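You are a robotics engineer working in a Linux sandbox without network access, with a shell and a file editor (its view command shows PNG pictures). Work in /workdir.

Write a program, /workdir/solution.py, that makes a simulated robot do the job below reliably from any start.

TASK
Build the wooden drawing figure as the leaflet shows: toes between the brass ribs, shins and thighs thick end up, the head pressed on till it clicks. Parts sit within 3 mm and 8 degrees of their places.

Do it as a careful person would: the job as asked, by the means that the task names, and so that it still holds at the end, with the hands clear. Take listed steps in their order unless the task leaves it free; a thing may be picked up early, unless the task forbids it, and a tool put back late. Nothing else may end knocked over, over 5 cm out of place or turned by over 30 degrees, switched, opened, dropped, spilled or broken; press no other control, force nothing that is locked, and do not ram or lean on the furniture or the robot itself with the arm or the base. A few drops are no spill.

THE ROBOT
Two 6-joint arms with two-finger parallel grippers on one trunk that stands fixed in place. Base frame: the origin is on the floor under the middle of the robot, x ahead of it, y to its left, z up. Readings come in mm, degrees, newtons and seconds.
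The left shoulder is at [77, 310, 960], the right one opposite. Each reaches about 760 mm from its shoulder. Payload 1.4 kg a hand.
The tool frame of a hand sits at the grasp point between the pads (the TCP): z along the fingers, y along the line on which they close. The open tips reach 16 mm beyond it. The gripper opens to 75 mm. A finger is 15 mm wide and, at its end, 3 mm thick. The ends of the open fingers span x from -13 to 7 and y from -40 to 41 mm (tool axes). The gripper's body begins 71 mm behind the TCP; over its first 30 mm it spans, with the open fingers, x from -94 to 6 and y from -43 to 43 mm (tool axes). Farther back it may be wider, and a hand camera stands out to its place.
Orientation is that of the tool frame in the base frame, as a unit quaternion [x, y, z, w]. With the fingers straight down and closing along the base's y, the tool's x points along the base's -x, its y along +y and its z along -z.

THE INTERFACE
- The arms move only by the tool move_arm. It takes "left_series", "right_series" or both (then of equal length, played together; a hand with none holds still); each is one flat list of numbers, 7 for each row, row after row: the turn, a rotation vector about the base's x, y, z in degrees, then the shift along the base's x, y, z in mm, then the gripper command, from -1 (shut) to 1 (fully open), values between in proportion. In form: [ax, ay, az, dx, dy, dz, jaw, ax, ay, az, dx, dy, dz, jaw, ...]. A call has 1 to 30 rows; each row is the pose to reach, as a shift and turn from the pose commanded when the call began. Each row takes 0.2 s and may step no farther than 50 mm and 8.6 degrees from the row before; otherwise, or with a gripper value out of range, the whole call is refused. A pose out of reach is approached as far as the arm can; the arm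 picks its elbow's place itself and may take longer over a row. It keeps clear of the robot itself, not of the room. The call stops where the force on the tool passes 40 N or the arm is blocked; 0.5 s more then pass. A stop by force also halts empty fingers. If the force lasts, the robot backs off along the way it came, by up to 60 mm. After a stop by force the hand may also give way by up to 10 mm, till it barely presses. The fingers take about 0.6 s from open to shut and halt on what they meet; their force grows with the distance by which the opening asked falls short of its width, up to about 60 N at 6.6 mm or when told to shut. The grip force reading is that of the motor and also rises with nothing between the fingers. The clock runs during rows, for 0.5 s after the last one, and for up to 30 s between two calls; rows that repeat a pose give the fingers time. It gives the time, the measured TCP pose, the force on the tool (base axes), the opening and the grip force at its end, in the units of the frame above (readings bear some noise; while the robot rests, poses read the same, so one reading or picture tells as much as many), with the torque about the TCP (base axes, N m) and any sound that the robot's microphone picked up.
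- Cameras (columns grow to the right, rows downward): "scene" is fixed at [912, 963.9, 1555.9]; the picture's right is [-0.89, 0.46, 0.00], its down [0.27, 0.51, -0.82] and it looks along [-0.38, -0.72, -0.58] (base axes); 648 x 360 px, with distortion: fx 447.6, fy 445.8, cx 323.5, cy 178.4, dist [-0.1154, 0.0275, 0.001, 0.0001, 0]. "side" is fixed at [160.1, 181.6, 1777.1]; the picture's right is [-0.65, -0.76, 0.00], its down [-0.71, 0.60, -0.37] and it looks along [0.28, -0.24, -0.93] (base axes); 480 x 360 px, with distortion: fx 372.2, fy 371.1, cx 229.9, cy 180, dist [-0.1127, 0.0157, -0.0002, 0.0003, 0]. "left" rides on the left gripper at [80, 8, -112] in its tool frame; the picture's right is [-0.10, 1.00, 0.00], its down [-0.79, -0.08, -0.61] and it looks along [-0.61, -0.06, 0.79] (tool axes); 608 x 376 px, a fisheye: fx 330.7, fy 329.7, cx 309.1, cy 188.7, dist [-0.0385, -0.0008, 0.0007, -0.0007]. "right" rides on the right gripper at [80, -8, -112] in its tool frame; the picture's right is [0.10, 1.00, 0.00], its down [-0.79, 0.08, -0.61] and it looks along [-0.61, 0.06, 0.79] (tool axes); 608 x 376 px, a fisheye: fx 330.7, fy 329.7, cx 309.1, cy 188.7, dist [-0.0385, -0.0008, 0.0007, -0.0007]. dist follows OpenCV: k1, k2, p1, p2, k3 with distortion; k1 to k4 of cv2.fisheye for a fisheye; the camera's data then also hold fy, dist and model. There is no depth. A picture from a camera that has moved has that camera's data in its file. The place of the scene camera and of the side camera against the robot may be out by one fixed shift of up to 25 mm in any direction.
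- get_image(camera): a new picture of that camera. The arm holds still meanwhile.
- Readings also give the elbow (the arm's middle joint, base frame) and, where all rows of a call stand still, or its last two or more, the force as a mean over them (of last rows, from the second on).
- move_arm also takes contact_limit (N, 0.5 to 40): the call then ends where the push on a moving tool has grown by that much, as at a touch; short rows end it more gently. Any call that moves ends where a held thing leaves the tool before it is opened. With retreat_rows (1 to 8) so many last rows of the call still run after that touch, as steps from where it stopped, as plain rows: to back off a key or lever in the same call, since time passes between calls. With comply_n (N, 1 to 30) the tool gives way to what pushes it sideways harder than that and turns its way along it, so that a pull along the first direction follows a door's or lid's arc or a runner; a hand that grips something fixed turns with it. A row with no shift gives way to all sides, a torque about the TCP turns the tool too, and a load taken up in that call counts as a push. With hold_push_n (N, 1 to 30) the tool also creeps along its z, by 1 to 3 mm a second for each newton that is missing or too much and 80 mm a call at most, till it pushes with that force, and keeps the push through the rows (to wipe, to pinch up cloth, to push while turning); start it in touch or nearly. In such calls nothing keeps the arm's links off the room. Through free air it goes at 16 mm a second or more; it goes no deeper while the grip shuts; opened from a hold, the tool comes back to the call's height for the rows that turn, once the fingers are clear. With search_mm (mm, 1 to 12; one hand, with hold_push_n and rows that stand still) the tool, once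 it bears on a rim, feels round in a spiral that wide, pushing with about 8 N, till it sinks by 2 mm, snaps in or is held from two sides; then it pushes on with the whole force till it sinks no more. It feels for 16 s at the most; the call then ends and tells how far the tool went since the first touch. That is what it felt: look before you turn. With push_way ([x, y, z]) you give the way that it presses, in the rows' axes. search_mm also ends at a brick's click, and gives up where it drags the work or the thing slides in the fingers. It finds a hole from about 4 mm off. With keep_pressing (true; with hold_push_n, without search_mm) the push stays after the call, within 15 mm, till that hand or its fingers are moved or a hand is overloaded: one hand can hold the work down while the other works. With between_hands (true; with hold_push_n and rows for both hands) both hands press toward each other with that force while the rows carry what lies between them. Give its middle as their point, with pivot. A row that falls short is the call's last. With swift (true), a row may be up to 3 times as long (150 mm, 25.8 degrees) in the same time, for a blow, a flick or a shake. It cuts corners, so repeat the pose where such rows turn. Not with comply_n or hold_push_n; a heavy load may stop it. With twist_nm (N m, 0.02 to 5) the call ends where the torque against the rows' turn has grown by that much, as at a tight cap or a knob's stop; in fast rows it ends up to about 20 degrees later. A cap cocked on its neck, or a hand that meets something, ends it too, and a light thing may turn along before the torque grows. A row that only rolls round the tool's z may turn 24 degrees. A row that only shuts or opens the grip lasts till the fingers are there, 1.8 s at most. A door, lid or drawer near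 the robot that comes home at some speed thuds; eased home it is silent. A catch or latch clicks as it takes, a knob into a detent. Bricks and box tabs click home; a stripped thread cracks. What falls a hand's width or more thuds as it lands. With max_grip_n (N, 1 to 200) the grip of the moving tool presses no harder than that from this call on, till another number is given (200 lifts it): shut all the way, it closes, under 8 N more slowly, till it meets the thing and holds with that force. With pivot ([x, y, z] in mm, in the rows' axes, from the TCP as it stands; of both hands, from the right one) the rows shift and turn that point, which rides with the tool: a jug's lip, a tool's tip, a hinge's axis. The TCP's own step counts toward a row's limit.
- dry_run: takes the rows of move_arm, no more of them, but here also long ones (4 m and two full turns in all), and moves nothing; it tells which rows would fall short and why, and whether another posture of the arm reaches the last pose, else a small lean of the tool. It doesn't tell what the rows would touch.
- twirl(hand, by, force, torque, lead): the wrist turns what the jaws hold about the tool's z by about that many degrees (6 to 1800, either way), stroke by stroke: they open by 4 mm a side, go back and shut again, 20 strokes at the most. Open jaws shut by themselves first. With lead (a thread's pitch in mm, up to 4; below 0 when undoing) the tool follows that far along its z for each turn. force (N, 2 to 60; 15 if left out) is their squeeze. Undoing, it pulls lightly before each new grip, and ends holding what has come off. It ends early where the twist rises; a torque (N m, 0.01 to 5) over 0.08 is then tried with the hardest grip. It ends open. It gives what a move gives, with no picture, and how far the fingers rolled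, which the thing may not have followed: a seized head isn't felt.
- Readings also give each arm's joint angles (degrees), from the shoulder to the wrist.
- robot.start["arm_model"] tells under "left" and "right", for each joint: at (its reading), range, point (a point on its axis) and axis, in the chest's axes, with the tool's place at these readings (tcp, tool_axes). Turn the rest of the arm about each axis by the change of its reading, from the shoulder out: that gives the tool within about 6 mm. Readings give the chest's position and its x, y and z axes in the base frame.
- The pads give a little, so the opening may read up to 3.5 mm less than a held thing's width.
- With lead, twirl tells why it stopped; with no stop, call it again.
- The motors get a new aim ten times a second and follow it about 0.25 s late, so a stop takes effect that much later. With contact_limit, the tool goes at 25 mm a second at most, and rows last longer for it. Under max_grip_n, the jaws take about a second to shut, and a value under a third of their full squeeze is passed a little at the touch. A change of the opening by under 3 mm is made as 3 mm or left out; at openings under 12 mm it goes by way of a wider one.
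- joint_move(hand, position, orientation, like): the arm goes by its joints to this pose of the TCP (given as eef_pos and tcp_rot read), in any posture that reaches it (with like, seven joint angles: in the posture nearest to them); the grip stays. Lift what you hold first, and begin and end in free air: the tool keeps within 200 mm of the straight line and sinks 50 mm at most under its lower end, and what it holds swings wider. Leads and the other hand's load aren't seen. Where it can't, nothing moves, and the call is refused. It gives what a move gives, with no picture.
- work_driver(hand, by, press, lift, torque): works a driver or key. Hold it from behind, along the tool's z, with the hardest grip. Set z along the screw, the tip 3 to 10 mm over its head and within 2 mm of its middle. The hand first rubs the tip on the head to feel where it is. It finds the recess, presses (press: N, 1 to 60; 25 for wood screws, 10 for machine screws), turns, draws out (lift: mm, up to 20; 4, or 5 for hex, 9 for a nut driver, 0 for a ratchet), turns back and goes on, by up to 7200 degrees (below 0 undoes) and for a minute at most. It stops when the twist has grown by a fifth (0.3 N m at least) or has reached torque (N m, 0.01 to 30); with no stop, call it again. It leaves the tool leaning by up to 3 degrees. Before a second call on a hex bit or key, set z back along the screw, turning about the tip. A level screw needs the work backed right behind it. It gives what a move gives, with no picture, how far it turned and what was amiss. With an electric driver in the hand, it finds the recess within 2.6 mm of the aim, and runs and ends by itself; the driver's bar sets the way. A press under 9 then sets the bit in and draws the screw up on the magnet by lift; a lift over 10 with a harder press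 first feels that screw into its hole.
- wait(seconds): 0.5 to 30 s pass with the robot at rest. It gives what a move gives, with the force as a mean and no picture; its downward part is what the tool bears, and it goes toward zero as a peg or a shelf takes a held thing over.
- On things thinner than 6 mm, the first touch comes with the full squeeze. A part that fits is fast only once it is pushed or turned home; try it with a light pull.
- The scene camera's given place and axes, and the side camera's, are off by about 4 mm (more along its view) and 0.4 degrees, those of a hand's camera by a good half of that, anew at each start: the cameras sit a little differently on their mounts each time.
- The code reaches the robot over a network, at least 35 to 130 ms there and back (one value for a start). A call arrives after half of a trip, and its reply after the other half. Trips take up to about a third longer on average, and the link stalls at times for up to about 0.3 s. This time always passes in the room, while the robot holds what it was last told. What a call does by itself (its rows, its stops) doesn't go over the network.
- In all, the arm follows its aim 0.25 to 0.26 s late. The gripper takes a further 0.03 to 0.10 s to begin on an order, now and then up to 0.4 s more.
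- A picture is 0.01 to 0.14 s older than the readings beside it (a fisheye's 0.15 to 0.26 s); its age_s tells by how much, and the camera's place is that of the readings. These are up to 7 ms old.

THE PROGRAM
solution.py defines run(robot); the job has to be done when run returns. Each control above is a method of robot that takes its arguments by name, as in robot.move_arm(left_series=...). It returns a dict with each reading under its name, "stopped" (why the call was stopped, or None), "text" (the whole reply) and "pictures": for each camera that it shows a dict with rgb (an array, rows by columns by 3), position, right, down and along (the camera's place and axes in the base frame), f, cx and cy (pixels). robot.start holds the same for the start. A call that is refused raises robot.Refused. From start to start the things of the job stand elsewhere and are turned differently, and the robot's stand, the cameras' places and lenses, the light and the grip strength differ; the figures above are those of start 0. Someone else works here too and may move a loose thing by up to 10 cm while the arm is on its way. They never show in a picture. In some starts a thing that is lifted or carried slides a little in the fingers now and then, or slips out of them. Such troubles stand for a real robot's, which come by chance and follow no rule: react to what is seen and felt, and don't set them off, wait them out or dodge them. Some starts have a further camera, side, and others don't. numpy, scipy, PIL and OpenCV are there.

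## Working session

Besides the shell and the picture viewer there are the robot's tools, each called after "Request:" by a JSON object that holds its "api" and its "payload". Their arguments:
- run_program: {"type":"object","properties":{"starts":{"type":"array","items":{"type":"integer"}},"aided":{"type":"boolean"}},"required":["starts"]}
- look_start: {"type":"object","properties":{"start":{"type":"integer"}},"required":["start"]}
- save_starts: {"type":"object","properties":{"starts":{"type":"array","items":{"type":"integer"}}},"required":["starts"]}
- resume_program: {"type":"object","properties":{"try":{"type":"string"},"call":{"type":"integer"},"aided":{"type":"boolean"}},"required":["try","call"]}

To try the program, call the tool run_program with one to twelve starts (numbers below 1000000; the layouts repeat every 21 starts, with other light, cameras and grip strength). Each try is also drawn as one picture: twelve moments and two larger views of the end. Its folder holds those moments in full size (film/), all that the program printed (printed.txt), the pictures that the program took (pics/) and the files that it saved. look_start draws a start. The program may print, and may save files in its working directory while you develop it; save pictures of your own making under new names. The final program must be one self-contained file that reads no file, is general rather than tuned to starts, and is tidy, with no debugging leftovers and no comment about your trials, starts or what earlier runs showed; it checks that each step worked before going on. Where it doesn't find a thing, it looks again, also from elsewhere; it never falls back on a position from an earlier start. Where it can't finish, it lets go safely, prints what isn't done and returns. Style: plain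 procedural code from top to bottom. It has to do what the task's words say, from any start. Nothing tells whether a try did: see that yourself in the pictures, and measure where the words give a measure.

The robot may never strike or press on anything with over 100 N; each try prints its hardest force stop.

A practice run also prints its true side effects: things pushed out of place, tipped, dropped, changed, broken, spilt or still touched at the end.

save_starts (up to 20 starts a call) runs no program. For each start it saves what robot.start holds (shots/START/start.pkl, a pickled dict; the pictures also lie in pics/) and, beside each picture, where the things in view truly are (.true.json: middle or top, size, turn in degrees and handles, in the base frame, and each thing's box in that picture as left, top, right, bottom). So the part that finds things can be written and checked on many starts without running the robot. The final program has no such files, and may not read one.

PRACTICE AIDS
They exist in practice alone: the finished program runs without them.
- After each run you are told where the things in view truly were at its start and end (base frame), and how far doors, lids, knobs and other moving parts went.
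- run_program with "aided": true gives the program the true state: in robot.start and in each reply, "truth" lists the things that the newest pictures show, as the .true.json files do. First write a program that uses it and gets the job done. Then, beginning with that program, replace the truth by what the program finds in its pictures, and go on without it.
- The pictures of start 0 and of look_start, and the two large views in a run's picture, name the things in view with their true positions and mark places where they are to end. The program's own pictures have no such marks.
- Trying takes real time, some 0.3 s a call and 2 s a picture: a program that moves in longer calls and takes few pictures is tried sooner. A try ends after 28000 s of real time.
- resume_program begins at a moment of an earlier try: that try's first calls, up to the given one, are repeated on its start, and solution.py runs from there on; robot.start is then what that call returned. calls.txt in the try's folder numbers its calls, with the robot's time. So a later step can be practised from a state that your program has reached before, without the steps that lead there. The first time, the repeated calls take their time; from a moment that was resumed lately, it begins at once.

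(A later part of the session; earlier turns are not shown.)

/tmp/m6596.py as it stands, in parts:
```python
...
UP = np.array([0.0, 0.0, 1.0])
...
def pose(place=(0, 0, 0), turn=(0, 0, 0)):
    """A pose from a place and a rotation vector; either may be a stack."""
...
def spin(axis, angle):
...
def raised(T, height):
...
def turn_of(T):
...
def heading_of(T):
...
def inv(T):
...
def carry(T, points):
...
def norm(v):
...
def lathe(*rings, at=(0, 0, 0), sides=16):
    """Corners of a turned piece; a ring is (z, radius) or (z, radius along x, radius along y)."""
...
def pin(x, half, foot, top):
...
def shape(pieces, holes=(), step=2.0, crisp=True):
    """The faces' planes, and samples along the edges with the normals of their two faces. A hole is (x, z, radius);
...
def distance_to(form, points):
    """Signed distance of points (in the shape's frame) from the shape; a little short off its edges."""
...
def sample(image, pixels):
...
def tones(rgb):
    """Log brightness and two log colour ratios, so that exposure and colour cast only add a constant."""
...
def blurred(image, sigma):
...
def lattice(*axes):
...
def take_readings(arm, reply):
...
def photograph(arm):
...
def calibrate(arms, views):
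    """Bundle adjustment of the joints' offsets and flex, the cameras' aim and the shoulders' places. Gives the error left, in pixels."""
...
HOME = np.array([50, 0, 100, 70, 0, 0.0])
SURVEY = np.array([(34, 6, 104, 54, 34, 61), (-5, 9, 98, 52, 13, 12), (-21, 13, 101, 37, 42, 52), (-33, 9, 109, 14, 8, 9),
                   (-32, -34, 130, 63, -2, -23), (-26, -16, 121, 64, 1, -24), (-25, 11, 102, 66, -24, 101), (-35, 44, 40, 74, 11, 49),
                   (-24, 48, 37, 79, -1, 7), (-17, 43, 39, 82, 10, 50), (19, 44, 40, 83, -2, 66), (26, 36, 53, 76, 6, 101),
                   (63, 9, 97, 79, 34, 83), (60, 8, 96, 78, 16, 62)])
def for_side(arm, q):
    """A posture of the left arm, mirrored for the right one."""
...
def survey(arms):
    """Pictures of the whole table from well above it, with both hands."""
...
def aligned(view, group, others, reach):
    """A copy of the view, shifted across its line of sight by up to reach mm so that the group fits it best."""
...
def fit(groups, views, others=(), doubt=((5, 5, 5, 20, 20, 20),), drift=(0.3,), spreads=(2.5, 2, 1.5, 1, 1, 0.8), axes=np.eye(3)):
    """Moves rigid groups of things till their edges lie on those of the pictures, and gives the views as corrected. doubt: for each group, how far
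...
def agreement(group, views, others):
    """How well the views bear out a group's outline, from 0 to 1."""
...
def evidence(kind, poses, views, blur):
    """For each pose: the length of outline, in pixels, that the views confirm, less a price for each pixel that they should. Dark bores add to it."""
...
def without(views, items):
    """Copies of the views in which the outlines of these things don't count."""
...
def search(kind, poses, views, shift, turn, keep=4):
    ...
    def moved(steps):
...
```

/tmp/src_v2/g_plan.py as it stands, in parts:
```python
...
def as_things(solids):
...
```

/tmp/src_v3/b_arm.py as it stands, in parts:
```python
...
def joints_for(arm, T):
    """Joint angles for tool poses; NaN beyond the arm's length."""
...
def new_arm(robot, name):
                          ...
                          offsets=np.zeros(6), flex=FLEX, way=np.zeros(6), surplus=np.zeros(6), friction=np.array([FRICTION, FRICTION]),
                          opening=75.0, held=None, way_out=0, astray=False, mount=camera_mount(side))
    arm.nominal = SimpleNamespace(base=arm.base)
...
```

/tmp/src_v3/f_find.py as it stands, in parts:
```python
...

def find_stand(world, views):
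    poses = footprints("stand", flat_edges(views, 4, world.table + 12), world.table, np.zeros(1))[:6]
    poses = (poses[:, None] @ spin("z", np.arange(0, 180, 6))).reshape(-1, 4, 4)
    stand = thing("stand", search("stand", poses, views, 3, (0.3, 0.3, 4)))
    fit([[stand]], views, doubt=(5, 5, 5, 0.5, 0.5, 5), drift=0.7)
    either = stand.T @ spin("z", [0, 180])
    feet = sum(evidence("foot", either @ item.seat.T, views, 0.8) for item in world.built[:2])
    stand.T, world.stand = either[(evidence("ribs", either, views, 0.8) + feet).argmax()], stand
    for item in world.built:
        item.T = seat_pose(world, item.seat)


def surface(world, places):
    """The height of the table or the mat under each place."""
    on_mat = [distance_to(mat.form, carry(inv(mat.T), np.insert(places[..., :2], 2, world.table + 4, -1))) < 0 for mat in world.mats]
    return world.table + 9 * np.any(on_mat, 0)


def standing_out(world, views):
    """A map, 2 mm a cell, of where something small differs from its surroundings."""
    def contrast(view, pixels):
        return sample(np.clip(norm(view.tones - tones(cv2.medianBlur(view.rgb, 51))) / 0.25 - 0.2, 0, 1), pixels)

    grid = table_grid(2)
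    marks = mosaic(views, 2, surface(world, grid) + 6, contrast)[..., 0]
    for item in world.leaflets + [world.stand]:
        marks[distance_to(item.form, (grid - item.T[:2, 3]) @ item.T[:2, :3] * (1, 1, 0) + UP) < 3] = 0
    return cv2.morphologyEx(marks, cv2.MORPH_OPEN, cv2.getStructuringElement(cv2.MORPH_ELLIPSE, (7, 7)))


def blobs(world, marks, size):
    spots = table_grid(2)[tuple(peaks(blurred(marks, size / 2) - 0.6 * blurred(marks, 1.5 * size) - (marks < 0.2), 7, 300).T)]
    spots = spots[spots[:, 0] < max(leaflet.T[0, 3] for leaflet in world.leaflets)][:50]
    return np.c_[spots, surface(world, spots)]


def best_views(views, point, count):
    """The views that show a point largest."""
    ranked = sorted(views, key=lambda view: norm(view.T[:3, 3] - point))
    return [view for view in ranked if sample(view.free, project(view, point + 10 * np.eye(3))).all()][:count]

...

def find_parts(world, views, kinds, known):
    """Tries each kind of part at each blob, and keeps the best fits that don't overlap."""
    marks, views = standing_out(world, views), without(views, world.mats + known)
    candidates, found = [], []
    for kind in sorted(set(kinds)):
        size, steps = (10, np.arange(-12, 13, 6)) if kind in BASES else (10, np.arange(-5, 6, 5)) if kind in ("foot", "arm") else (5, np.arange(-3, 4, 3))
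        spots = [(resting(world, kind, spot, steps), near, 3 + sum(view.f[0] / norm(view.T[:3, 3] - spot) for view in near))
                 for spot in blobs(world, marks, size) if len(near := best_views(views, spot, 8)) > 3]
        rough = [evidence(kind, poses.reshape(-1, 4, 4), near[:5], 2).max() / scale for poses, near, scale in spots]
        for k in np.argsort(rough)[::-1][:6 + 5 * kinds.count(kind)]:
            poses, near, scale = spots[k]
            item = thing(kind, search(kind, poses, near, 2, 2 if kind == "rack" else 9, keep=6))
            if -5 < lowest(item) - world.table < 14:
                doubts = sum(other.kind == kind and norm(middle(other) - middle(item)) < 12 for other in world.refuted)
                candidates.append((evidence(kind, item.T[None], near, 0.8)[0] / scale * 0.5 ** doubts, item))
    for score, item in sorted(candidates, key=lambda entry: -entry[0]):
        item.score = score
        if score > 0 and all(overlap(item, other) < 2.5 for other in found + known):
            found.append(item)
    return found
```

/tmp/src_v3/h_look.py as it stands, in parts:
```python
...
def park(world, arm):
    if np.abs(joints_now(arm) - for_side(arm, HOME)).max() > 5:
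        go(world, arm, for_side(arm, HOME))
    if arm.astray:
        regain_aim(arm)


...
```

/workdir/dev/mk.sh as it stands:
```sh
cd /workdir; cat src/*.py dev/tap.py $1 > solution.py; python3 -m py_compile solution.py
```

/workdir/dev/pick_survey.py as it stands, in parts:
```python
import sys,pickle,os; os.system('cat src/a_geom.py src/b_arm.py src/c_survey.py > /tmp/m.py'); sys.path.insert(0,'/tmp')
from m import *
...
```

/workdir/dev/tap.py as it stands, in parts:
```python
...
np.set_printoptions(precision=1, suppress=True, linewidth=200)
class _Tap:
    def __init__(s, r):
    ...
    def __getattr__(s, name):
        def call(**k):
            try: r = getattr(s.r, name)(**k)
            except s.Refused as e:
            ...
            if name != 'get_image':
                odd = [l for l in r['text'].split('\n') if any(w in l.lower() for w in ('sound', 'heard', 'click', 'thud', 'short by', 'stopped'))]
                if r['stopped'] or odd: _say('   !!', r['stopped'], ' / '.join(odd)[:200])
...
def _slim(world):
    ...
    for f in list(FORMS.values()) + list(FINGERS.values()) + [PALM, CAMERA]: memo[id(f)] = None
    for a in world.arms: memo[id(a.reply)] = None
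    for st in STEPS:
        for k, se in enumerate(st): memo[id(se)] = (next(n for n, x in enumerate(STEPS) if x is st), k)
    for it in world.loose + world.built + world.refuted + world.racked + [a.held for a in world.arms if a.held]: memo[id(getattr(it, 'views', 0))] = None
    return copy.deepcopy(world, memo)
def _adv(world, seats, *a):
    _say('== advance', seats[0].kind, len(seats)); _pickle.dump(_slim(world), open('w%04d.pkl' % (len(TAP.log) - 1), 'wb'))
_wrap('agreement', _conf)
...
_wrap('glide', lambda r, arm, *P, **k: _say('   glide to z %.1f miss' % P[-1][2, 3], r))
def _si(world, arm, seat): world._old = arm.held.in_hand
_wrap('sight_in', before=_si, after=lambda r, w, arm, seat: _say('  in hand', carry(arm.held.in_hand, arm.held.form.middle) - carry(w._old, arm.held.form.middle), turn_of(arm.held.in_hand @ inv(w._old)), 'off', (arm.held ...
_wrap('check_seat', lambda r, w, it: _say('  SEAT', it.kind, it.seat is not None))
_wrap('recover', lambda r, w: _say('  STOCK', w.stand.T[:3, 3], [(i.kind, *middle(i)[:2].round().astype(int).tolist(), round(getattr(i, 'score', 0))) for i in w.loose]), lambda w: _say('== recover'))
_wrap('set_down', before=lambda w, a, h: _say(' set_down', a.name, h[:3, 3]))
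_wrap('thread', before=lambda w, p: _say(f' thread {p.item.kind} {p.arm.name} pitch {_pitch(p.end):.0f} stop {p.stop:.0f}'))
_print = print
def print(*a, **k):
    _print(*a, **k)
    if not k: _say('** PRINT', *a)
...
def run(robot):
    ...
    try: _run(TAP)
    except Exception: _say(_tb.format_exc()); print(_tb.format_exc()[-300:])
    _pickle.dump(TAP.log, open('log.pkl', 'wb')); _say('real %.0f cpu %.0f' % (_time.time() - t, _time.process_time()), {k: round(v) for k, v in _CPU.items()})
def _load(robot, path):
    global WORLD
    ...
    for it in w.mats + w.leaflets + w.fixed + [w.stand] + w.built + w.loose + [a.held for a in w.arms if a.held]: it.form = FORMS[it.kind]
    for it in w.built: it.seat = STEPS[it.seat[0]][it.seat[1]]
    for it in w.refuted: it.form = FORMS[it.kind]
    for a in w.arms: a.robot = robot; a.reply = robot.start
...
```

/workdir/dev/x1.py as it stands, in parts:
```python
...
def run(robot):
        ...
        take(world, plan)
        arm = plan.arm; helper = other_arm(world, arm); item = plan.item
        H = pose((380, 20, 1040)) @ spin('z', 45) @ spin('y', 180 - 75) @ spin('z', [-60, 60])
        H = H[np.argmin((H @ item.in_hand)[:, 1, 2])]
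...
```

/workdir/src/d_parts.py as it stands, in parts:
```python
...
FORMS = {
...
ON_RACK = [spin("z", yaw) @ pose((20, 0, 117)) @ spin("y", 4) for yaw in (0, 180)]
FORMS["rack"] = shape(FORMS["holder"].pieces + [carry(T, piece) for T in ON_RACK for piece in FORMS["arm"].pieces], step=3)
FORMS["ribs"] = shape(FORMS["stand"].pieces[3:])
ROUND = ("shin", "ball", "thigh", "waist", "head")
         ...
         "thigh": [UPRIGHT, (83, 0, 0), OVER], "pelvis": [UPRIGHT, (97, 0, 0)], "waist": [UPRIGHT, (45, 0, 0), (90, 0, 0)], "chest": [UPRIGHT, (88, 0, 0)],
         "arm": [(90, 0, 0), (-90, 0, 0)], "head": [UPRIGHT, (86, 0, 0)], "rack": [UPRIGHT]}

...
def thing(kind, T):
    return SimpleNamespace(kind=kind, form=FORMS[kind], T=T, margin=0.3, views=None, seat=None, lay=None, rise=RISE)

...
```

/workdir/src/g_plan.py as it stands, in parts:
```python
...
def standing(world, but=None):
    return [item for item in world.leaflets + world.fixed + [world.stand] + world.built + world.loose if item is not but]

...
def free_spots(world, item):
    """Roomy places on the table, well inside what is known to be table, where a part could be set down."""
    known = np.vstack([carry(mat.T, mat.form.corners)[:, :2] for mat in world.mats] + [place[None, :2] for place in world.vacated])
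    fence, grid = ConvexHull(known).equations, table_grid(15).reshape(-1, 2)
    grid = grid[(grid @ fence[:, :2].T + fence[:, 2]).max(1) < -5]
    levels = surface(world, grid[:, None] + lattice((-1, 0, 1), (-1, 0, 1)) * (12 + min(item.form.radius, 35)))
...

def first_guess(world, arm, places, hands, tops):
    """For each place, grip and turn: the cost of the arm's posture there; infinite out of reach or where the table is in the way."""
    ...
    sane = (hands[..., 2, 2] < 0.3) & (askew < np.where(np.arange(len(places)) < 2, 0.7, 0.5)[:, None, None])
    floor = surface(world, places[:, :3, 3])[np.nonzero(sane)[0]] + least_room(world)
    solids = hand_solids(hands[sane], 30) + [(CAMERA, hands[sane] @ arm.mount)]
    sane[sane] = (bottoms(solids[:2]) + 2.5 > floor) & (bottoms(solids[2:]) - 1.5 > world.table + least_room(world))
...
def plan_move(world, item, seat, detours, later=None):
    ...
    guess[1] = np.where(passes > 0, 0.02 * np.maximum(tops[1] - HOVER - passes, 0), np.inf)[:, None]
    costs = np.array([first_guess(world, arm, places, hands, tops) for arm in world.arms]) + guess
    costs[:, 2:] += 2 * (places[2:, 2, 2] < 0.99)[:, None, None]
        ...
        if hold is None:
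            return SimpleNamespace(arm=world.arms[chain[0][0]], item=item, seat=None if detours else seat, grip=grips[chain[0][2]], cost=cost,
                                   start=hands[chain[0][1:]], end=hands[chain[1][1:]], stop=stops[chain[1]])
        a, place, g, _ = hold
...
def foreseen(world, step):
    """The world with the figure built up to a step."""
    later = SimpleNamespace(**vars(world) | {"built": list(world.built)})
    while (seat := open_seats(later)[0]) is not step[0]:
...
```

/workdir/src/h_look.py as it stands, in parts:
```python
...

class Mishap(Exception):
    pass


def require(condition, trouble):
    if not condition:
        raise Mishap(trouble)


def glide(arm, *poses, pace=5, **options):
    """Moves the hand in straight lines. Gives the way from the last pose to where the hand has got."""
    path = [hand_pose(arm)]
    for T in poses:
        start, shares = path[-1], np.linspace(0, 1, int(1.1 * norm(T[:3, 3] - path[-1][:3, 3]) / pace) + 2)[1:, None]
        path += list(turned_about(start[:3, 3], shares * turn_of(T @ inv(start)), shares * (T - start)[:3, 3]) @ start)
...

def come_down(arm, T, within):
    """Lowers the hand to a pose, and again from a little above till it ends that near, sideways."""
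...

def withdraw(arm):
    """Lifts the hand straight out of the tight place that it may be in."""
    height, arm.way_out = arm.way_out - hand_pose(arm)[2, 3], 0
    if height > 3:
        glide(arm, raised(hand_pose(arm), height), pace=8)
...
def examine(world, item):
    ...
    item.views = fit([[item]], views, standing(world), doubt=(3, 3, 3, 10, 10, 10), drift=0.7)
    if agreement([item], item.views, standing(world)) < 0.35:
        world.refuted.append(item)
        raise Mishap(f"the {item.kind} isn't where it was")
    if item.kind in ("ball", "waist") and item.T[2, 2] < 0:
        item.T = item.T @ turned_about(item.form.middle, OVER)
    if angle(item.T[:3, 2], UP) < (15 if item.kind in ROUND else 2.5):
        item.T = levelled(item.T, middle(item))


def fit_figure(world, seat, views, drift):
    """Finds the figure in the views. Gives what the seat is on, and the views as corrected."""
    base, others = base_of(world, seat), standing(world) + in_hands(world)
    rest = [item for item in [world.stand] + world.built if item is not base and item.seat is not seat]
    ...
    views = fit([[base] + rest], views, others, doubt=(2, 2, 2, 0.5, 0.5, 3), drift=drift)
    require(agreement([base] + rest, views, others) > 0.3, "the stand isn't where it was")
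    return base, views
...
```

View /tmp/v.png

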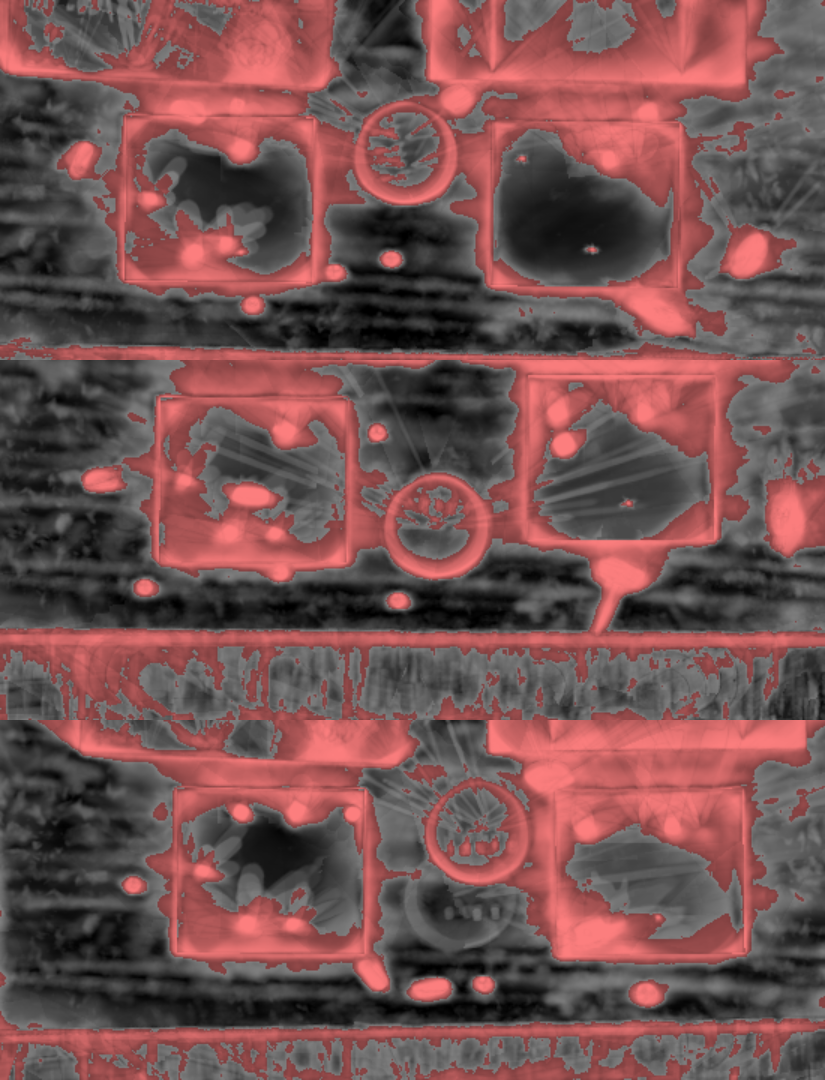

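```bash
cd /workdir; python3 - <<'E'
# ---------------- parts
s=open('src/d_parts.py').read()
s=s.replace('''FORMS["rack"] = shape(FORMS["holder"].pieces + [carry(T, piece) for T in ON_RACK for piece in FORMS["arm"].pieces], step=3)
''','''RACKS = ("holder", "half rack", "rack")  # with no, one and two arms on it
FORMS |= {RACKS[n]: shape(FORMS["holder"].pieces + [carry(T, piece) for T in ON_RACK[:n] for piece in FORMS["arm"].pieces], step=3) for n in (1, 2)}
''')
s=s.replace('''"head": [UPRIGHT, (86, 0, 0)], "rack": [UPRIGHT]}''','''"head": [UPRIGHT, (86, 0, 0)], **{kind: [UPRIGHT] for kind in RACKS}}''')
s=s.replace("views=None, seat=None, lay=None, rise=RISE)","views=None, seat=None, lay=None, rise=RISE, moves=0)")
s+='''

def without_item(items, item):
    return [other for other in items if other is not item]
'''
open('src/d_parts.py','w').write(s)

# ---------------- finding
s=open('src/f_find.py').read()
a=s.index("def find_stand"); b=s.index("def best_views")
s=s[:a]+'''def find_stand(world, views):
    """Finds the stand; what is on it goes along."""
    poses = footprints("stand", flat_edges(views, 4, world.table + 12), world.table, np.zeros(1))[:6]
    poses = (poses[:, None] @ spin("z", np.arange(0, 180, 6))).reshape(-1, 4, 4)
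    stand = thing("stand", search("stand", poses, views, 3, (0.3, 0.3, 4)))
    fit([[stand]], views, doubt=(5, 5, 5, 0.5, 0.5, 5), drift=0.7)
    either = stand.T @ spin("z", [0, 180])
    feet = sum(evidence("foot", either @ item.seat.T, views, 0.8) for item in world.built[:2])
    stand.T = either[(evidence("ribs", either, views, 0.8) + feet).argmax()]
    for item in world.built + [item for item in world.loose if item.seat]:
        item.T = stand.T @ inv(world.stand.T) @ item.T
    world.stand = stand


def surface(world, places):
    """The height of the table, the mat or the stand's plate under each place."""
    points = np.insert(places[..., :2], 2, world.table + 4, -1)
    on_mat = np.any([distance_to(mat.form, carry(inv(mat.T), points)) < 0 for mat in world.mats], 0)
    return world.table + np.where(norm((points - world.stand.T[:3, 3])[..., :2]) < 63, 17.5, 9 * on_mat)


def standing_out(world, views):
    """A map, 2 mm a cell, of where something small differs from its surroundings."""
    def contrast(view, pixels):
        return sample(np.clip(norm(view.tones - tones(cv2.medianBlur(view.rgb, 51))) / 0.25 - 0.2, 0, 1), pixels)

    grid = table_grid(2)
    marks, out = mosaic(views, 2, surface(world, grid) + 6, contrast)[..., 0], norm(grid - world.stand.T[:2, 3])
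    for leaflet in world.leaflets:
        marks[distance_to(leaflet.form, (grid - leaflet.T[:2, 3]) @ leaflet.T[:2, :3] * (1, 1, 0) + UP) < 3] = 0
    return marks * ((out > 68) | (out < 58) & (world.setbacks > 0))


def disc(cells):
    return cv2.getStructuringElement(cv2.MORPH_ELLIPSE, (cells, cells))


def blobs(world, size):
    marks = cv2.morphologyEx(world.marks, cv2.MORPH_OPEN, disc(7))
    spots = table_grid(2)[tuple(peaks(blurred(marks, size / 2) - 0.6 * blurred(marks, 1.5 * size) - (marks < 0.2), 7, 300).T)]
    spots = spots[spots[:, 0] < max(leaflet.T[0, 3] for leaflet in world.leaflets)][:50]
    return np.c_[spots, surface(world, spots)]


'''+s[b:]
a=s.index("def find_parts")
s=s[:a]+'''def find_parts(world, views, kinds, known):
    """Tries each kind of part at each blob and where such a part was before, and keeps the best fits that don't overlap."""
    views, candidates, found = without(views, world.mats + known), [], []
    for kind in sorted(set(kinds)):
        size, steps = (10, np.arange(-12, 13, 6)) if kind in BASES else (10, np.arange(-5, 6, 5)) if kind in ("foot", "arm") else (5, np.arange(-3, 4, 3))
        before = [item.T @ spin("z", [[0], [180 * (kind in RACKS)]]) for item in (world.fixed if kind in RACKS else world.loose) if item.kind == kind or kind in RACKS]
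        spots = [(poses, near, 3 + sum(view.f[0] / norm(view.T[:3, 3] - poses[0, 0, :3, 3]) for view in near))
                 for poses in before + [resting(world, kind, spot, steps) for spot in blobs(world, size)] if len(near := best_views(views, poses[0, 0, :3, 3], 8)) > 3]
        rough = [evidence(kind, poses.reshape(-1, 4, 4), near[:5], 2).max() / scale for poses, near, scale in spots]
        for k in np.argsort(rough)[::-1][:6 + 5 * kinds.count(kind)]:
            poses, near, scale = spots[k]
            item = thing(kind, search(kind, poses, near, 2, 2 if kind in RACKS else 9, keep=6))
            if -5 < lowest(item) - world.table < surface(world, middle(item)).clip(world.table + 9) - world.table + 5:
                doubts = sum(other.kind == kind and norm(middle(other) - middle(item)) < 12 for other in world.refuted)
                candidates.append((evidence(kind, item.T[None], near, 0.8)[0] / scale * 0.5 ** doubts, item))
    for score, item in sorted(candidates, key=lambda entry: -entry[0]):
        item.score = score
        if score > 0 and all(overlap(item, other) < 2.5 for other in found + known):
            found.append(item)
    return found


def take_stock(world, views):
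    """Finds the stand, the rack and the parts that are still on the table."""
    find_stand(world, views[len(views) // 2:])
    world.marks, stuck = standing_out(world, views), [item for item in world.loose if item.seat]
    placed = [item.kind for item in world.built + stuck + in_hands(world)]
    kinds = [kind for kind in set(KIT) for _ in range(KIT.count(kind) - placed.count(kind))]
    found = find_parts(world, views, kinds + list(RACKS[:kinds.count("arm") + 1]), world.leaflets + [world.stand] + world.built + stuck)
    racks = [item for item in found if item.kind in RACKS][:1]
    world.fixed = [thing("holder", rack.T) for rack in racks] or world.fixed
    found = [thing("arm", rack.T @ T) for rack in racks for T in ON_RACK[:RACKS.index(rack.kind)]] + found
    world.loose = stuck + [item for kind in sorted(set(kinds)) for item in [item for item in found if item.kind == kind][:kinds.count(kind)]]
'''
open('src/f_find.py','w').write(s)

# ---------------- planning
s=open('src/g_plan.py').read()
s=s.replace('''    """Roomy places on the table, well inside what is known to be table, where a part could be set down."""
''','''    """Roomy, bare places, well inside what is known to be table, where a part could be set down."""
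''')
s=s.replace('''    fence, grid = ConvexHull(known).equations, table_grid(15).reshape(-1, 2)
''','''    fence, grid = ConvexHull(known).equations, table_grid(2)[::6, ::6][cv2.dilate(world.marks, disc(17))[::6, ::6] < 0.25 + 0.2 * world.setbacks]
''')
s=s.replace('''    floor = surface(world, places[:, :3, 3])[np.nonzero(sane)[0]] + least_room(world)
''','''    floor = np.minimum(surface(world, places[:, :3, 3]), bottoms([(item.form, places)]))[np.nonzero(sane)[0]] + least_room(world)
''')
s=s.replace("def first_guess(world, arm, places,","def first_guess(world, arm, item, places,").replace("first_guess(world, arm, places, hands, tops) for","first_guess(world, arm, item, places, hands, tops) for")
s=s.replace('''            return SimpleNamespace(arm=world.arms[chain[0][0]], item=item, seat=None if detours else seat, grip=grips[chain[0][2]], cost=cost,
                                   start=hands[chain[0][1:]], end=hands[chain[1][1:]], stop=stops[chain[1]])''','''            return SimpleNamespace(arm=world.arms[chain[0][0]], item=item, seat=None if detours else seat, grip=grips[chain[0][2]], cost=cost,
                                   start=hands[chain[0][1:]], end=hands[chain[1][1:]], stop=stops[chain[1]])''')
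s=s.replace("[item for item in world.leaflets + world.fixed + [world.stand] + world.built + world.loose if item is not but]","without_item(world.leaflets + world.fixed + [world.stand] + world.built + world.loose, but)")
s+='''

def changed(world, **changes):
    return SimpleNamespace(**vars(world) | changes)
'''
s=s.replace('SimpleNamespace(**vars(world) | {"built": list(world.built)})','changed(world, built=list(world.built))')
open('src/g_plan.py','w').write(s)

s=open('src/b_arm.py').read()
s=s.replace("held=None, way_out=0,","held=None, way_out=None,")
open('src/b_arm.py','w').write(s)

# ---------------- looking
s=open('src/h_look.py').read()
a=s.index("class Mishap"); b=s.index("def glide")
s=s[:a]+'''class Mishap(Exception):
    """A step has failed."""


class Lost(Mishap):
    """Something isn't where it was thought to be."""


def require(condition, trouble, kind=Mishap):
    if not condition:
        raise kind(trouble)


'''+s[b:]
a=s.index("def come_down"); b=s.index("def go(")
s=s[:a]+'''def close_in(arm, T, within, way=UP):
    """Brings the hand to a pose from above, or from another way, and again from a little way off till it ends that near, sideways."""
    for _ in range(5):
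        glide(arm, pose(14 * way) @ T, pose(8 * way) @ T)
        glide(arm, pose(4 * way) @ T, pace=3)
        if norm(np.cross(glide(arm, T, pace=3), way)) < within:
            break


def note_way_out(arm, hand, distance, way=UP):
    arm.way_out = way, hand[:3, 3] + distance * way


def withdraw(arm):
    """Takes the hand straight out of the tight place that it may be in."""
    if arm.way_out:
        (way, clear), hand, arm.way_out = arm.way_out, hand_pose(arm), None
        if (distance := (clear - hand[:3, 3]) @ way) > 3:
            glide(arm, pose(distance * way) @ hand, pace=8)


'''+s[b:]
s=s.replace('''    withdraw(arm)
    way = next((way''','''    withdraw(arm)
    if arm.astray and travel_room(world, arm, joints_now(arm)[None])[0] > 10:
        regain_aim(arm)
    way = next((way''')
s=s.replace('''    if agreement([item], item.views, standing(world)) < 0.35:
        world.refuted.append(item)
        raise Mishap(f"the {item.kind} isn't where it was")
''','''    if agreement([item], item.views, standing(world)) < 0.35:
        world.loose, world.refuted, item.views = without_item(world.loose, item), world.refuted + [item], None
        raise Lost(f"the {item.kind} isn't where it was")
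''')
s=s.replace('''        item.T = levelled(item.T, middle(item))


def fit_figure''','''        item.T = levelled(item.T, middle(item))
    if -4 < (gap := lowest(item) - surface(world, middle(item))) < 3:
        item.T = raised(item.T, -gap)


def fit_figure''')
s=s.replace('''"the stand isn't where it was")''','''"the stand isn't where it was", Lost)''')
open('src/h_look.py','w').write(s)
E
cat > src/i_work.py <<'E'


# ---------------------------------------------------------------- taking, setting down, threading and pressing

SQUEEZE = 45


def take(world, plan):
    arm, item, hand, way = plan.arm, plan.item, plan.start, way_off(plan.item.kind, plan.grip, plan.start)
    distance = item.rise if way is UP else RISE
    park(world, other_arm(world, arm))
    set_jaws(arm, plan.grip.width + SLACK)
    go(world, arm, joints_for(arm, pose(distance * way) @ hand))
    view, before, earlier, item.views = photograph(arm), middle(item), item.views, None
    seen = fit([[item]], [aligned(view, [item], standing(world), 6)] + earlier, standing(world), doubt=(1, 1, 1, 0.1, 0.1, 2), drift=1)[0]
    require(agreement([item], [seen], standing(world)) > 0.3, f"the {item.kind} has moved")
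    item.T = pose(carry(view.hand @ inv(seen.hand), middle(item)) - middle(item)) @ item.T
    hand = pose(middle(item) - before) @ hand
    note_way_out(arm, hand, distance, way)
    close_in(arm, pose(5 * way) @ hand, 1.5, way)
    require(norm(glide(arm, hand, pace=3)) < 6, f"the hand met something beside the {item.kind}")
    set_jaws(arm, 0, max_grip_n=SQUEEZE)
    if not -0.3 * plan.grip.width - 2 < arm.width - plan.grip.width < 2 or arm.width < 1.5:
        set_jaws(arm, max(plan.grip.width, arm.width) + SLACK)
        raise Mishap(f"the grip on the {item.kind} failed")
    aside = (inv(hand_pose(arm)) @ hand)[1, 3]
    item.in_hand, item.grip, item.lay, item.troubles = pose((0, -aside, 0)) @ inv(hand_pose(arm)) @ item.T, plan.grip, item.T, 0
    note_way_out(arm, hand, item.rise)
    arm.held, arm.gripped, item.rise, item.seat = item, arm.width, RISE, None
    world.loose, world.vacated = without_item(world.loose, item), world.vacated + [middle(item)]
    withdraw(arm)


def has_slipped(arm):
    return arm.width < 0.5 * arm.gripped


def let_go(plan, slack=SLACK):
    arm, way = plan.arm, way_off(plan.item.kind, plan.grip, plan.end)
    require(not has_slipped(arm), f"the {plan.item.kind} has slipped out", Lost)
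    set_jaws(arm, plan.grip.width + slack)
    arm.held, plan.item.lay = None, None
    if way is not UP:
        note_way_out(arm, hand_pose(arm), RISE, way)


def set_down(world, plan):
    arm, item, hand = plan.arm, plan.item, plan.end
    go(world, arm, joints_for(arm, raised(hand, RISE)))
    note_way_out(arm, hand, RISE)
    glide(arm, raised(hand, 10))
    glide(arm, raised(hand, -1), pace=3)
    let_go(plan)
    item.T, item.moves = hand @ item.in_hand, item.moves + 1
    world.loose.append(item)
    withdraw(arm)


def sight_in(world, plan):
    """Measures the held part and what it goes on with both cameras. Gives the hand's pose at the seat, and the part's way from there."""
    arm, item, seat, helper, own = plan.arm, plan.item, plan.seat, other_arm(world, plan.arm), photograph(plan.arm)
    require(not has_slipped(arm), f"the {item.kind} has slipped out", Lost)
    item.T = own.hand @ item.in_hand
    views = look_twice(world, helper, item, [own], carry(seat_pose(world, seat), lattice((-3, 3), (-3, 3), seat.lift - np.array([-1, 5, 10]))))
    park(world, helper)
    require(fit_hold(world, item, seat, views) > 0.3, f"the {item.kind} isn't seen in the hand")
    goal = nearest_fit(item, seat_pose(world, seat))
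    return goal @ inv(item.in_hand), (item.T - goal)[:3, 3]


def as_planned(plan, hand):
    return norm((hand - plan.end)[:3, 3]) < 10 and norm(turn_of(hand @ inv(plan.end))) < 10


def onto_tip(world, arm, hand):
    """Lowers the held part past the hand's pose at the tip; where it is blocked, tries again a little to the side."""
    for aim in (hand, pose(np.r_[world.dice.normal(0, 0.6, 2), 0]) @ hand):
        close_in(arm, raised(aim, 2.5), 1)
        glide(arm, raised(aim, -4), pace=3)
        if glide(arm, raised(aim, -10), pace=3)[2] < 6.5:
            return
        glide(arm, raised(hand_pose(arm), 8))
    glide(arm, raised(hand, HOVER))


def thread(world, plan):
    """Puts the held part on its rod or pin. Tells whether it did; it doesn't where the part lies in the hand otherwise than planned."""
    arm, item, lift, hand = plan.arm, plan.item, plan.seat.lift, plan.end
    go(world, arm, joints_for(arm, raised(hand, lift + HOVER)))
    note_way_out(arm, hand, lift + HOVER)
    for attempt in range(5):
        hand, off = sight_in(world, plan)
        if off[2] < lift - 4 and norm(off[:2]) < 4:
            break
        require(attempt < 4, f"the {item.kind} doesn't go on")
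        withdraw(arm)
        if not as_planned(plan, hand):
            return False
        note_way_out(arm, hand, lift + HOVER)
        onto_tip(world, arm, raised(hand, lift))
    for height in np.arange(plan.stop + 0.5, off[2], 30)[::-1]:
        if glide(arm, raised(hand, height))[2] > 5:
            break
    let_go(plan)
    return True


def press_on(world, plan):
    """Presses the held head onto the neck till it is heard to click. Tells whether it did, as thread does."""
    arm, item = plan.arm, plan.item
    for force in (20, 26, 30):
        go(world, arm, joints_for(arm, raised(plan.end, HOVER)))
        note_way_out(arm, plan.end, RISE)
        for attempt in range(4):
            hand, off = sight_in(world, plan)
            if not as_planned(plan, hand):
                return False
            if attempt and norm(off[:2]) < 0.7 + 0.4 * attempt:
                break
            close_in(arm, raised(hand, 4), 0.7)
        glide(arm, raised(hand_pose(arm), -1 - off[2]) if attempt < 3 else raised(hand, -1), pace=3)
        rest, neck = arm.aim, seat_pose(world, plan.seat)[:3, 3]
        pressing = bear_down(arm, rest, neck, np.r_[np.linspace(0, force, 12), force, force])
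        clicked = any(word in arm.reply.get("heard", "") for word in ("snap", "click"))
        if pressing:
            bear_down(arm, rest, neck, np.r_[np.linspace(force, 0, 8), 0, 0])
        if clicked:
            let_go(plan, 30)
            return True
    raise Mishap("the head doesn't click")


def check_seat(world, item):
    """Makes sure that a part has sunk into its seat. One that hasn't counts as loose again."""
    arm, seat, views = nearest_arm(world, item), item.seat, []
    park(world, other_arm(world, arm))
    withdraw(arm)
    for heights in ([0], np.arange(0, seat.lift + 1, 3)):
        views = fit_figure(world, seat, look_twice(world, arm, item, views), 0.7)[1]
        goal = nearest_fit(item, seat_pose(world, seat))
        poses = raised(goal, heights)[:, None] @ spin("z", [0] if item.kind in ROUND else np.arange(-60, 61, 10))
        item.T = search(item.kind, poses, without(views, standing(world, item)), 1, 4)
        item.views = fit([[item]], views, standing(world), doubt=(2, 2, 2, 5, 5, 8), drift=0.3)[-2:]
        seen, height, turn = agreement([item], item.views, standing(world)) > 0.3, item.T[2, 3] - goal[2, 3], turn_of(item.T @ inv(nearest_fit(item, goal)))
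        if seen and (height < 4 and abs(turn[2]) < 8 or item.kind == "head"):
            item.T, item.views = item.T if item.kind in BASES else goal, None
            return
        item.T, found = goal, item.T
    world.built = without_item(world.built, item)
    require(seen, f"the {item.kind} isn't in its seat", Lost)
    item.T, item.rise = found, max(seat.lift + HOVER - height, RISE)
    world.loose.append(item)
    raise Mishap(f"the {item.kind} doesn't sit right")


def count_as_built(world, item, seat):
    item.T, item.seat = nearest_fit(item, seat_pose(world, seat)), seat
    world.built.append(item)


# ---------------------------------------------------------------- deciding what to do next

def best_plan(world, item, seats, detours):
    plans = [plan for seat in seats if (plan := plan_move(world, item, seat, detours))]
    return min(plans, key=lambda plan: plan.cost, default=None)


def examined(world, item):
    if not item.views:
        examine(world, item)
    return item


def plan_for_held(world, item, seats):
    """The held part goes on to its seat if it can and hasn't failed to twice; else it goes back on the table."""
    onward = seats if item.kind == seats[0].kind else []
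    plan = item.troubles < 2 and (best_plan(world, item, onward, 0) or best_plan(world, item, onward, 1)) or plan_move(world, item, None, 0)
    if not plan:
        item.in_hand, item.troubles = inv(item.grip.T), -1
    return plan


def plan_ahead(world):
    """A move that an upper part needs before the figure grows too tall to reach past."""
    for step in STEPS[6:8] + STEPS[9:]:
        later = foreseen(world, step)
        for item in [item for item in world.loose if item.kind == step[0].kind and item.moves < 3]:
            if not plan_move(later, examined(world, item), step[0], 0):
                if plan := plan_move(world, item, step[0], 1, later) or plan_move(world, item, step[0], 2, later):
                    return plan
    return None


def plan_for_loose(world, seats):
    """The plan for the part that gets to one of these seats with the fewest stops, else for a neighbour that is in its way."""
    items = sorted((item for item in world.loose if item.kind == seats[0].kind), key=lambda item: item.seat is None)
    require(items, f"no {seats[0].kind} is to be seen", Lost)
    items = items[:1] if items[0].seat else items
    for detours in range(3):
        for item in items:
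            if plan := best_plan(world, examined(world, item), seats, detours):
                return plan
    for item in [item for item in items if not plan_move(world, item, None, 0)]:
        for other in sorted(without_item(world.loose, item), key=lambda other: norm(middle(other) - middle(item)))[:4]:
            if plan_move(changed(world, loose=without_item(world.loose, other)), item, None, 0):
                if plan := plan_move(changed(world, vacated=[]), examined(world, other), None, 0):
                    return plan
    return None


def advance(world, seats):
    """Brings a part to one of these seats, or at least nearer to that."""
    if in_hands(world):
        plan = plan_for_held(world, in_hands(world)[0], seats)
    else:
        plan = seats[0].kind == "pelvis" and plan_ahead(world) or plan_for_loose(world, seats)
    require(plan, f"no grip gets a {seats[0].kind} to its place")
    if not plan.arm.held:
        take(world, plan)
    if not plan.seat:
        set_down(world, plan)
    elif (thread if plan.seat.lift else press_on)(world, plan):
        count_as_built(world, plan.item, plan.seat)
        withdraw(plan.arm)
        check_seat(world, plan.item)
        world.setbacks = 0


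# ---------------------------------------------------------------- the job

def first_look(robot):
    arms = [new_arm(robot, name) for name in ("left", "right")]
    views = survey(arms)
    calibrate(arms, views)
    world = SimpleNamespace(arms=arms, mats=level(arms, views), fixed=[], built=[], loose=[], vacated=[], refuted=[], setbacks=0, lost=False, dice=np.random.default_rng(0))
    world.table = world.mats[0].T[2, 3]
    world.leaflets = find_leaflets(world, views)
    take_stock(world, views)
    return world


def look_again(world):
    """Looks the whole table over from new places, keeping off all places to which the figure may have been moved."""
    top, views = max(carry(item.T, item.form.corners)[:, 2].max() for item in [world.stand] + world.built), []
    wary = changed(world, fixed=world.fixed + as_things([(shape([lathe((world.table, 125), (top, 125))], step=12), pose((*world.stand.T[:2, 3], 0)))]))
    for arm in world.arms:
        if not arm.held:
            set_jaws(arm, 75)
        for q in for_side(arm, SURVEY):
            q = q + world.dice.normal(0, (4, 3, 3, 4, 4, 6), (12, 6))
            q = q[freedom(arm, q) > 1]
            way = next((way for goal in q[travel_room(wary, arm, q) > 12][:2] if (way := route(wary, arm, goal)) is not None), None)
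            if way is not None:
                require(follow(arm, way), f"the {arm.name} arm was stopped")
                views.append(photograph(arm))
        park(wary, arm)
    take_stock(world, views)


def recover(world):
    """After a setback: takes the hands clear, and looks for what is lost."""
    fallen = []
    for arm in world.arms:
        if arm.held and has_slipped(arm):
            arm.held.T, arm.held.lay, world.lost = hand_pose(arm) @ arm.held.in_hand, None, True
            fallen, arm.held = [arm.held], None
            set_jaws(arm, arm.gripped + SLACK)
        if arm.held:
            arm.held.troubles += 1
        withdraw(arm)
    for arm in sorted(world.arms, key=lambda arm: arm.held is not None):
        park(world, arm)
    for item in fallen:
        for seat in open_seats(world):
            if seat.kind == item.kind != "head" and norm((seat_pose(world, seat) - item.T)[:2, 3]) < 6:
                count_as_built(world, item, seat)
                check_seat(world, item)
                world.lost = False
    if world.lost:
        look_again(world)
        world.lost = False


def build(world):
    """Works through the leaflet's steps, and sees at the end that the arms are still in place."""
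    for _ in range(40):
        if not open_seats(world):
            for item in [item for item in world.built if item.kind == "arm"]:
                check_seat(world, item)
            return
        advance(world, open_seats(world))
    raise Mishap("the work gets no further")


def clear_hands(world):
    for arm in world.arms:
        if arm.held and not has_slipped(arm) and (plan := plan_move(world, arm.held, None, 0)):
            set_down(world, plan)
    for arm in world.arms:
        park(world, arm)


def run(robot):
    world, troubles = first_look(robot), (Mishap, robot.Refused, ValueError)
    for _ in range(25):
        try:
            if world.setbacks:
                recover(world)
            build(world)
            break
        except troubles as trouble:
            print("Setback:", trouble)
            world.setbacks += 1
            world.lost |= isinstance(trouble, Lost) or world.setbacks % 3 == 0
            if world.setbacks > 8:
                break
    try:
        clear_hands(world)
    except troubles as trouble:
        print("The hands aren't clear:", trouble)
    missing = [seat.kind for step in STEPS for seat in step if all(item.seat is not seat for item in world.built)]
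    print("Not done: " + ", ".join(missing) + " not in place." if missing else "The figure is built.")
E
sed -i 's/held=None, way_out=None,/held=None, gripped=0.0, way_out=None,/' src/b_arm.py; grep -n "come_down\|way_out" src/*.py | grep -v "i_work"
```

```text
src/b_arm.py:99:                          opening=75.0, held=None, gripped=0.0, way_out=None, astray=False, mount=camera_mount(side))
src/h_look.py:39:def note_way_out(arm, hand, distance, way=UP):
src/h_look.py:40:    arm.way_out = way, hand[:3, 3] + distance * way
src/h_look.py:45:    if arm.way_out:
src/h_look.py:46:        (way, clear), hand, arm.way_out = arm.way_out, hand_pose(arm), None
```

```bash
cd /workdir; python3 - <<'E'
s=open('src/i_work.py').read()
s=s.replace("if not -0.3 * plan.grip.width - 2 < arm.width - plan.grip.width < 2 or arm.width < 1.5:","if not max(plan.grip.width - 5, 1.5) < arm.width < plan.grip.width + 2:")
s=s.replace("arm.width < 0.5 * arm.gripped","arm.width < 0.35 * arm.gripped")
s=s.replace("glide(arm, raised(hand_pose(arm), -1 - off[2]) if attempt < 3 else raised(hand, -1), pace=3)","glide(arm, raised(hand, -1), pace=3)")
s=s.replace("""    park(world, other_arm(world, arm))
    withdraw(arm)
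    for heights""","""    park(world, other_arm(world, arm))
    set_jaws(arm, 75)
    for heights""")
s=s.replace("plan_move(changed(world, vacated=[]), examined(world, other), None, 0)","plan_move(world, examined(world, other), None, 0)")
s=s.replace("""    for arm in world.arms:
        if arm.held and has_slipped(arm):""","""    for arm in world.arms:
        take_readings(arm, arm.robot.wait(seconds=0.5))
        if arm.held and has_slipped(arm):""")
s=s.replace("    arm, item = plan.arm, plan.item\n    for force","    arm = plan.arm\n    for force")
open('src/i_work.py','w').write(s)
s=open('src/h_look.py').read()
s=s.replace("""        go(world, arm, for_side(arm, HOME))
    if arm.astray:
        regain_aim(arm)
""","""        go(world, arm, for_side(arm, HOME))
""")
open('src/h_look.py','w').write(s)
s=open('src/f_find.py').read()
a=s.index("        before = [item.T @"); b=s.index("        rough = [")
s=s[:a]+'''        before = [item for item in world.loose if item.kind == kind] + (world.fixed if kind in RACKS else [])
        spots = [(item.T[:3, 3], item.T @ spin("z", [[0], [180]])) for item in before] + [(spot, resting(world, kind, spot, steps)) for spot in blobs(world, size)]
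        spots = [(poses, near, 3 + sum(view.f[0] / norm(view.T[:3, 3] - spot) for view in near)) for spot, poses in spots if len(near := best_views(views, spot, 8)) > 3]
'''+s[b:]
s=s.replace("if -5 < lowest(item) - world.table < surface(world, middle(item)).clip(world.table + 9) - world.table + 5:","if world.table - 5 < lowest(item) < max(surface(world, middle(item)), world.table + 9) + 5:")
open('src/f_find.py','w').write(s)

s=open('dev/tap.py').read()
s=s.replace("world.loose + world.built + world.refuted + world.racked +","world.loose + world.built + world.refuted +")
s=s.replace("""def _si(world, arm, seat): world._old = arm.held.in_hand
_wrap('sight_in', before=_si, after=lambda r, w, arm, seat: _say('  in hand', carry(arm.held.in_hand, arm.held.form.middle) - carry(w._old, arm.held.form.middle), turn_of(arm.held.in_hand @ inv(w._old)), 'off', (arm.held.T - raised(r, seat.lift))[:3, 3], turn_of(arm.held.T @ inv(r))))
""","""def _si(world, p): world._old = p.item.in_hand
_wrap('sight_in', before=_si, after=lambda r, w, p: _say('  in hand', carry(p.item.in_hand, p.item.form.middle) - carry(w._old, p.item.form.middle), turn_of(p.item.in_hand @ inv(w._old)), 'off', r[1] - p.seat.lift * UP, turn_of(p.item.T @ inv(r[0] @ p.item.in_hand))))
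""")
s=s.replace("_wrap('check_seat', lambda r, w, it: _say('  SEAT', it.kind, it.seat is not None))","_wrap('check_seat', lambda r, w, it: _say('  SEAT', it.kind))")
s=s.replace("_wrap('recover', lambda r, w: _say('  STOCK', w.stand.T[:3, 3],","_wrap('recover', before=lambda w: _say('== recover'))\n_wrap('take_stock', lambda r, w, v: _say('  STOCK', len(v), w.stand.T[:3, 3], round(heading_of(w.stand.T)),").replace("for i in w.loose]), lambda w: _say('== recover'))","for i in w.loose]))")
s=s.replace("_wrap('set_down', before=lambda w, a, h: _say(' set_down', a.name, h[:3, 3]))","_wrap('set_down', before=lambda w, p: _say(' set_down', p.arm.name, p.end[:3, 3]))\n_wrap('press_on', before=lambda w, p: _say(f' press {p.arm.name} pitch {_pitch(p.end):.0f}'))")
s=s.replace("            try: r = getattr(s.r, name)(**k)","            if len(s.log) > 2600: raise _TooLong()\n            try: r = getattr(s.r, name)(**k)")
s=s.replace("class _Tap:","class _TooLong(Exception): pass\nclass _Tap:")
s=s.replace("'stopped'))]","'stopped', 'left the'))]")
s=s.replace("    for it in w.built: it.seat = STEPS[it.seat[0]][it.seat[1]]","    for it in w.built + w.loose: it.seat = it.seat and STEPS[it.seat[0]][it.seat[1]]")
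s=s.replace("""    except Exception: _say(_tb.format_exc()); print(_tb.format_exc()[-300:])
    _pickle""","""    except Exception: _say(_tb.format_exc()); print(_tb.format_exc()[-300:])
    import resource; _say('mem', resource.getrusage(resource.RUSAGE_SELF).ru_maxrss // 1024)
    _pickle""")
s=s.replace("def print(*a, **k):\n    _print(*a, **k)","def print(*a, **k):\n    _print(*a, **k)")
s=s.replace("_pickle.dump(_slim(world), open('w%04d.pkl' % (len(TAP.log) - 1), 'wb'))","_pickle.dump(_slim(world), open('w%04d.pkl' % (len(TAP.log) - 1), 'wb'))")
s=s.replace("    for a in world.arms: memo[id(a.reply)] = None\n","    for a in world.arms: memo[id(a.reply)] = None\n    memo[id(world.marks)] = world.marks.astype(np.float16)\n")
s=s.replace("    for it in w.refuted: it.form","    w.marks = np.float32(w.marks)\n    for it in w.refuted: it.form")
open('dev/tap.py','w').write(s)
E
cat dev/det1.py; ls dev/*.pkl | head -50 | tr '\n' ' '
```

```text
from rep import *
from types import SimpleNamespace as NS
m=build()
for s in map(int,sys.argv[1:]):
    arms,views,P=load(m,s); t=time.time()
    w=NS(mats=m.level(arms,views)); w.table=w.mats[0].T[2,3]; w.leaflets=m.find_leaflets(w,views); w.stand=m.find_stand(w,views[14:]); t1=time.time()
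    C=m.find_parts(w,views,[k for k in m.KIT if k!='arm']+['rack'],w.leaflets+[w.stand])
    TT=[x for x in true_things(m,s) if x.kind!='arm']
    A=[(box_middle(m,it)[:2],x.c[:2]) for it in C for x in TT if x.kind==it.kind=='thigh' or x.kind==it.kind=='shin' or x.kind==it.kind=='chest' or x.kind==it.kind=='pelvis' if m.norm((box_middle(m,it)-x.c)[:2])<40]
    M=cv2.estimateAffinePartial2D(*map(np.array,zip(*A)))[0]; al=lambda it:M@np.r_[box_middle(m,it)[:2],1]
    st=[x for x in TT if x.kind=='stand'][0]
    line=''; 
    for it in C[:19]:
        x=min(TT,key=lambda x:m.norm(x.c[:2]-al(it))); d=m.norm(x.c[:2]-al(it)); tilt=m.angle(it.T[:3,2],m.UP); it.ok=d<6 and x.kind==it.kind
        if it.kind in('ball','waist'): tilt=min(tilt,180-tilt)
        if it.ok: x.found=1; line+=f' {it.kind}{it.score:.0f}'+(f'(T{tilt:.0f}/{x.tilt})' if abs(tilt-x.tilt)>10 else '')
        elif it.kind in('head','rack'): line+=f' {it.kind}{it.score:.0f}(T{tilt:.0f})'
        else: line+=f' !!{it.kind}{it.score:.0f}({x.kind if d<25 else al(it).round()})'
    print('start',s,'t %.0f %.0f'%(t1-t,time.time()-t1),'stand',(al(w.stand)-st.c[:2]).round(),((m.heading_of(w.stand.T)-st.yaw+90)%360-90).round(),[l.T[:2,3].round().tolist() for l in w.leaflets],'MISSED',[(x.kind,x.c[:2].tolist()) for x in TT if not hasattr(x,'found') and x.kind!='stand'],'\n  ',line)
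    for v in views: del v.tones,v.edges,v.fields
    pickle.dump((arms,views,w,C),open(f'dev/det{s}.pkl','wb'))
dev/cal0.pkl dev/cal1.pkl dev/cal10.pkl dev/cal12.pkl dev/cal13.pkl dev/cal18.pkl dev/cal19.pkl dev/cal2.pkl dev/cal20.pkl dev/cal3.pkl dev/cal4.pkl dev/cal5.pkl dev/cal6.pkl dev/cal7.pkl dev/cal8.pkl dev/cal9.pkl dev/det0.pkl dev/det1.pkl dev/det10.pkl dev/det12.pkl dev/det13.pkl dev/det18.pkl dev/det19.pkl dev/det2.pkl dev/det20.pkl dev/det3.pkl dev/det4.pkl dev/det5.pkl dev/det6.pkl dev/det7.pkl dev/det8.pkl dev/det9.pkl dev/free0.pkl dev/free5.pkl dev/free9.pkl dev/geo0.pkl dev/geo12.pkl dev/geo8.pkl dev/geob0.pkl dev/geob12.pkl dev/geob8.pkl dev/lm0.pkl dev/lm13.pkl dev/lm5.pkl dev/tr0.pkl dev/tr5.pkl dev/tr9.pkl 
```

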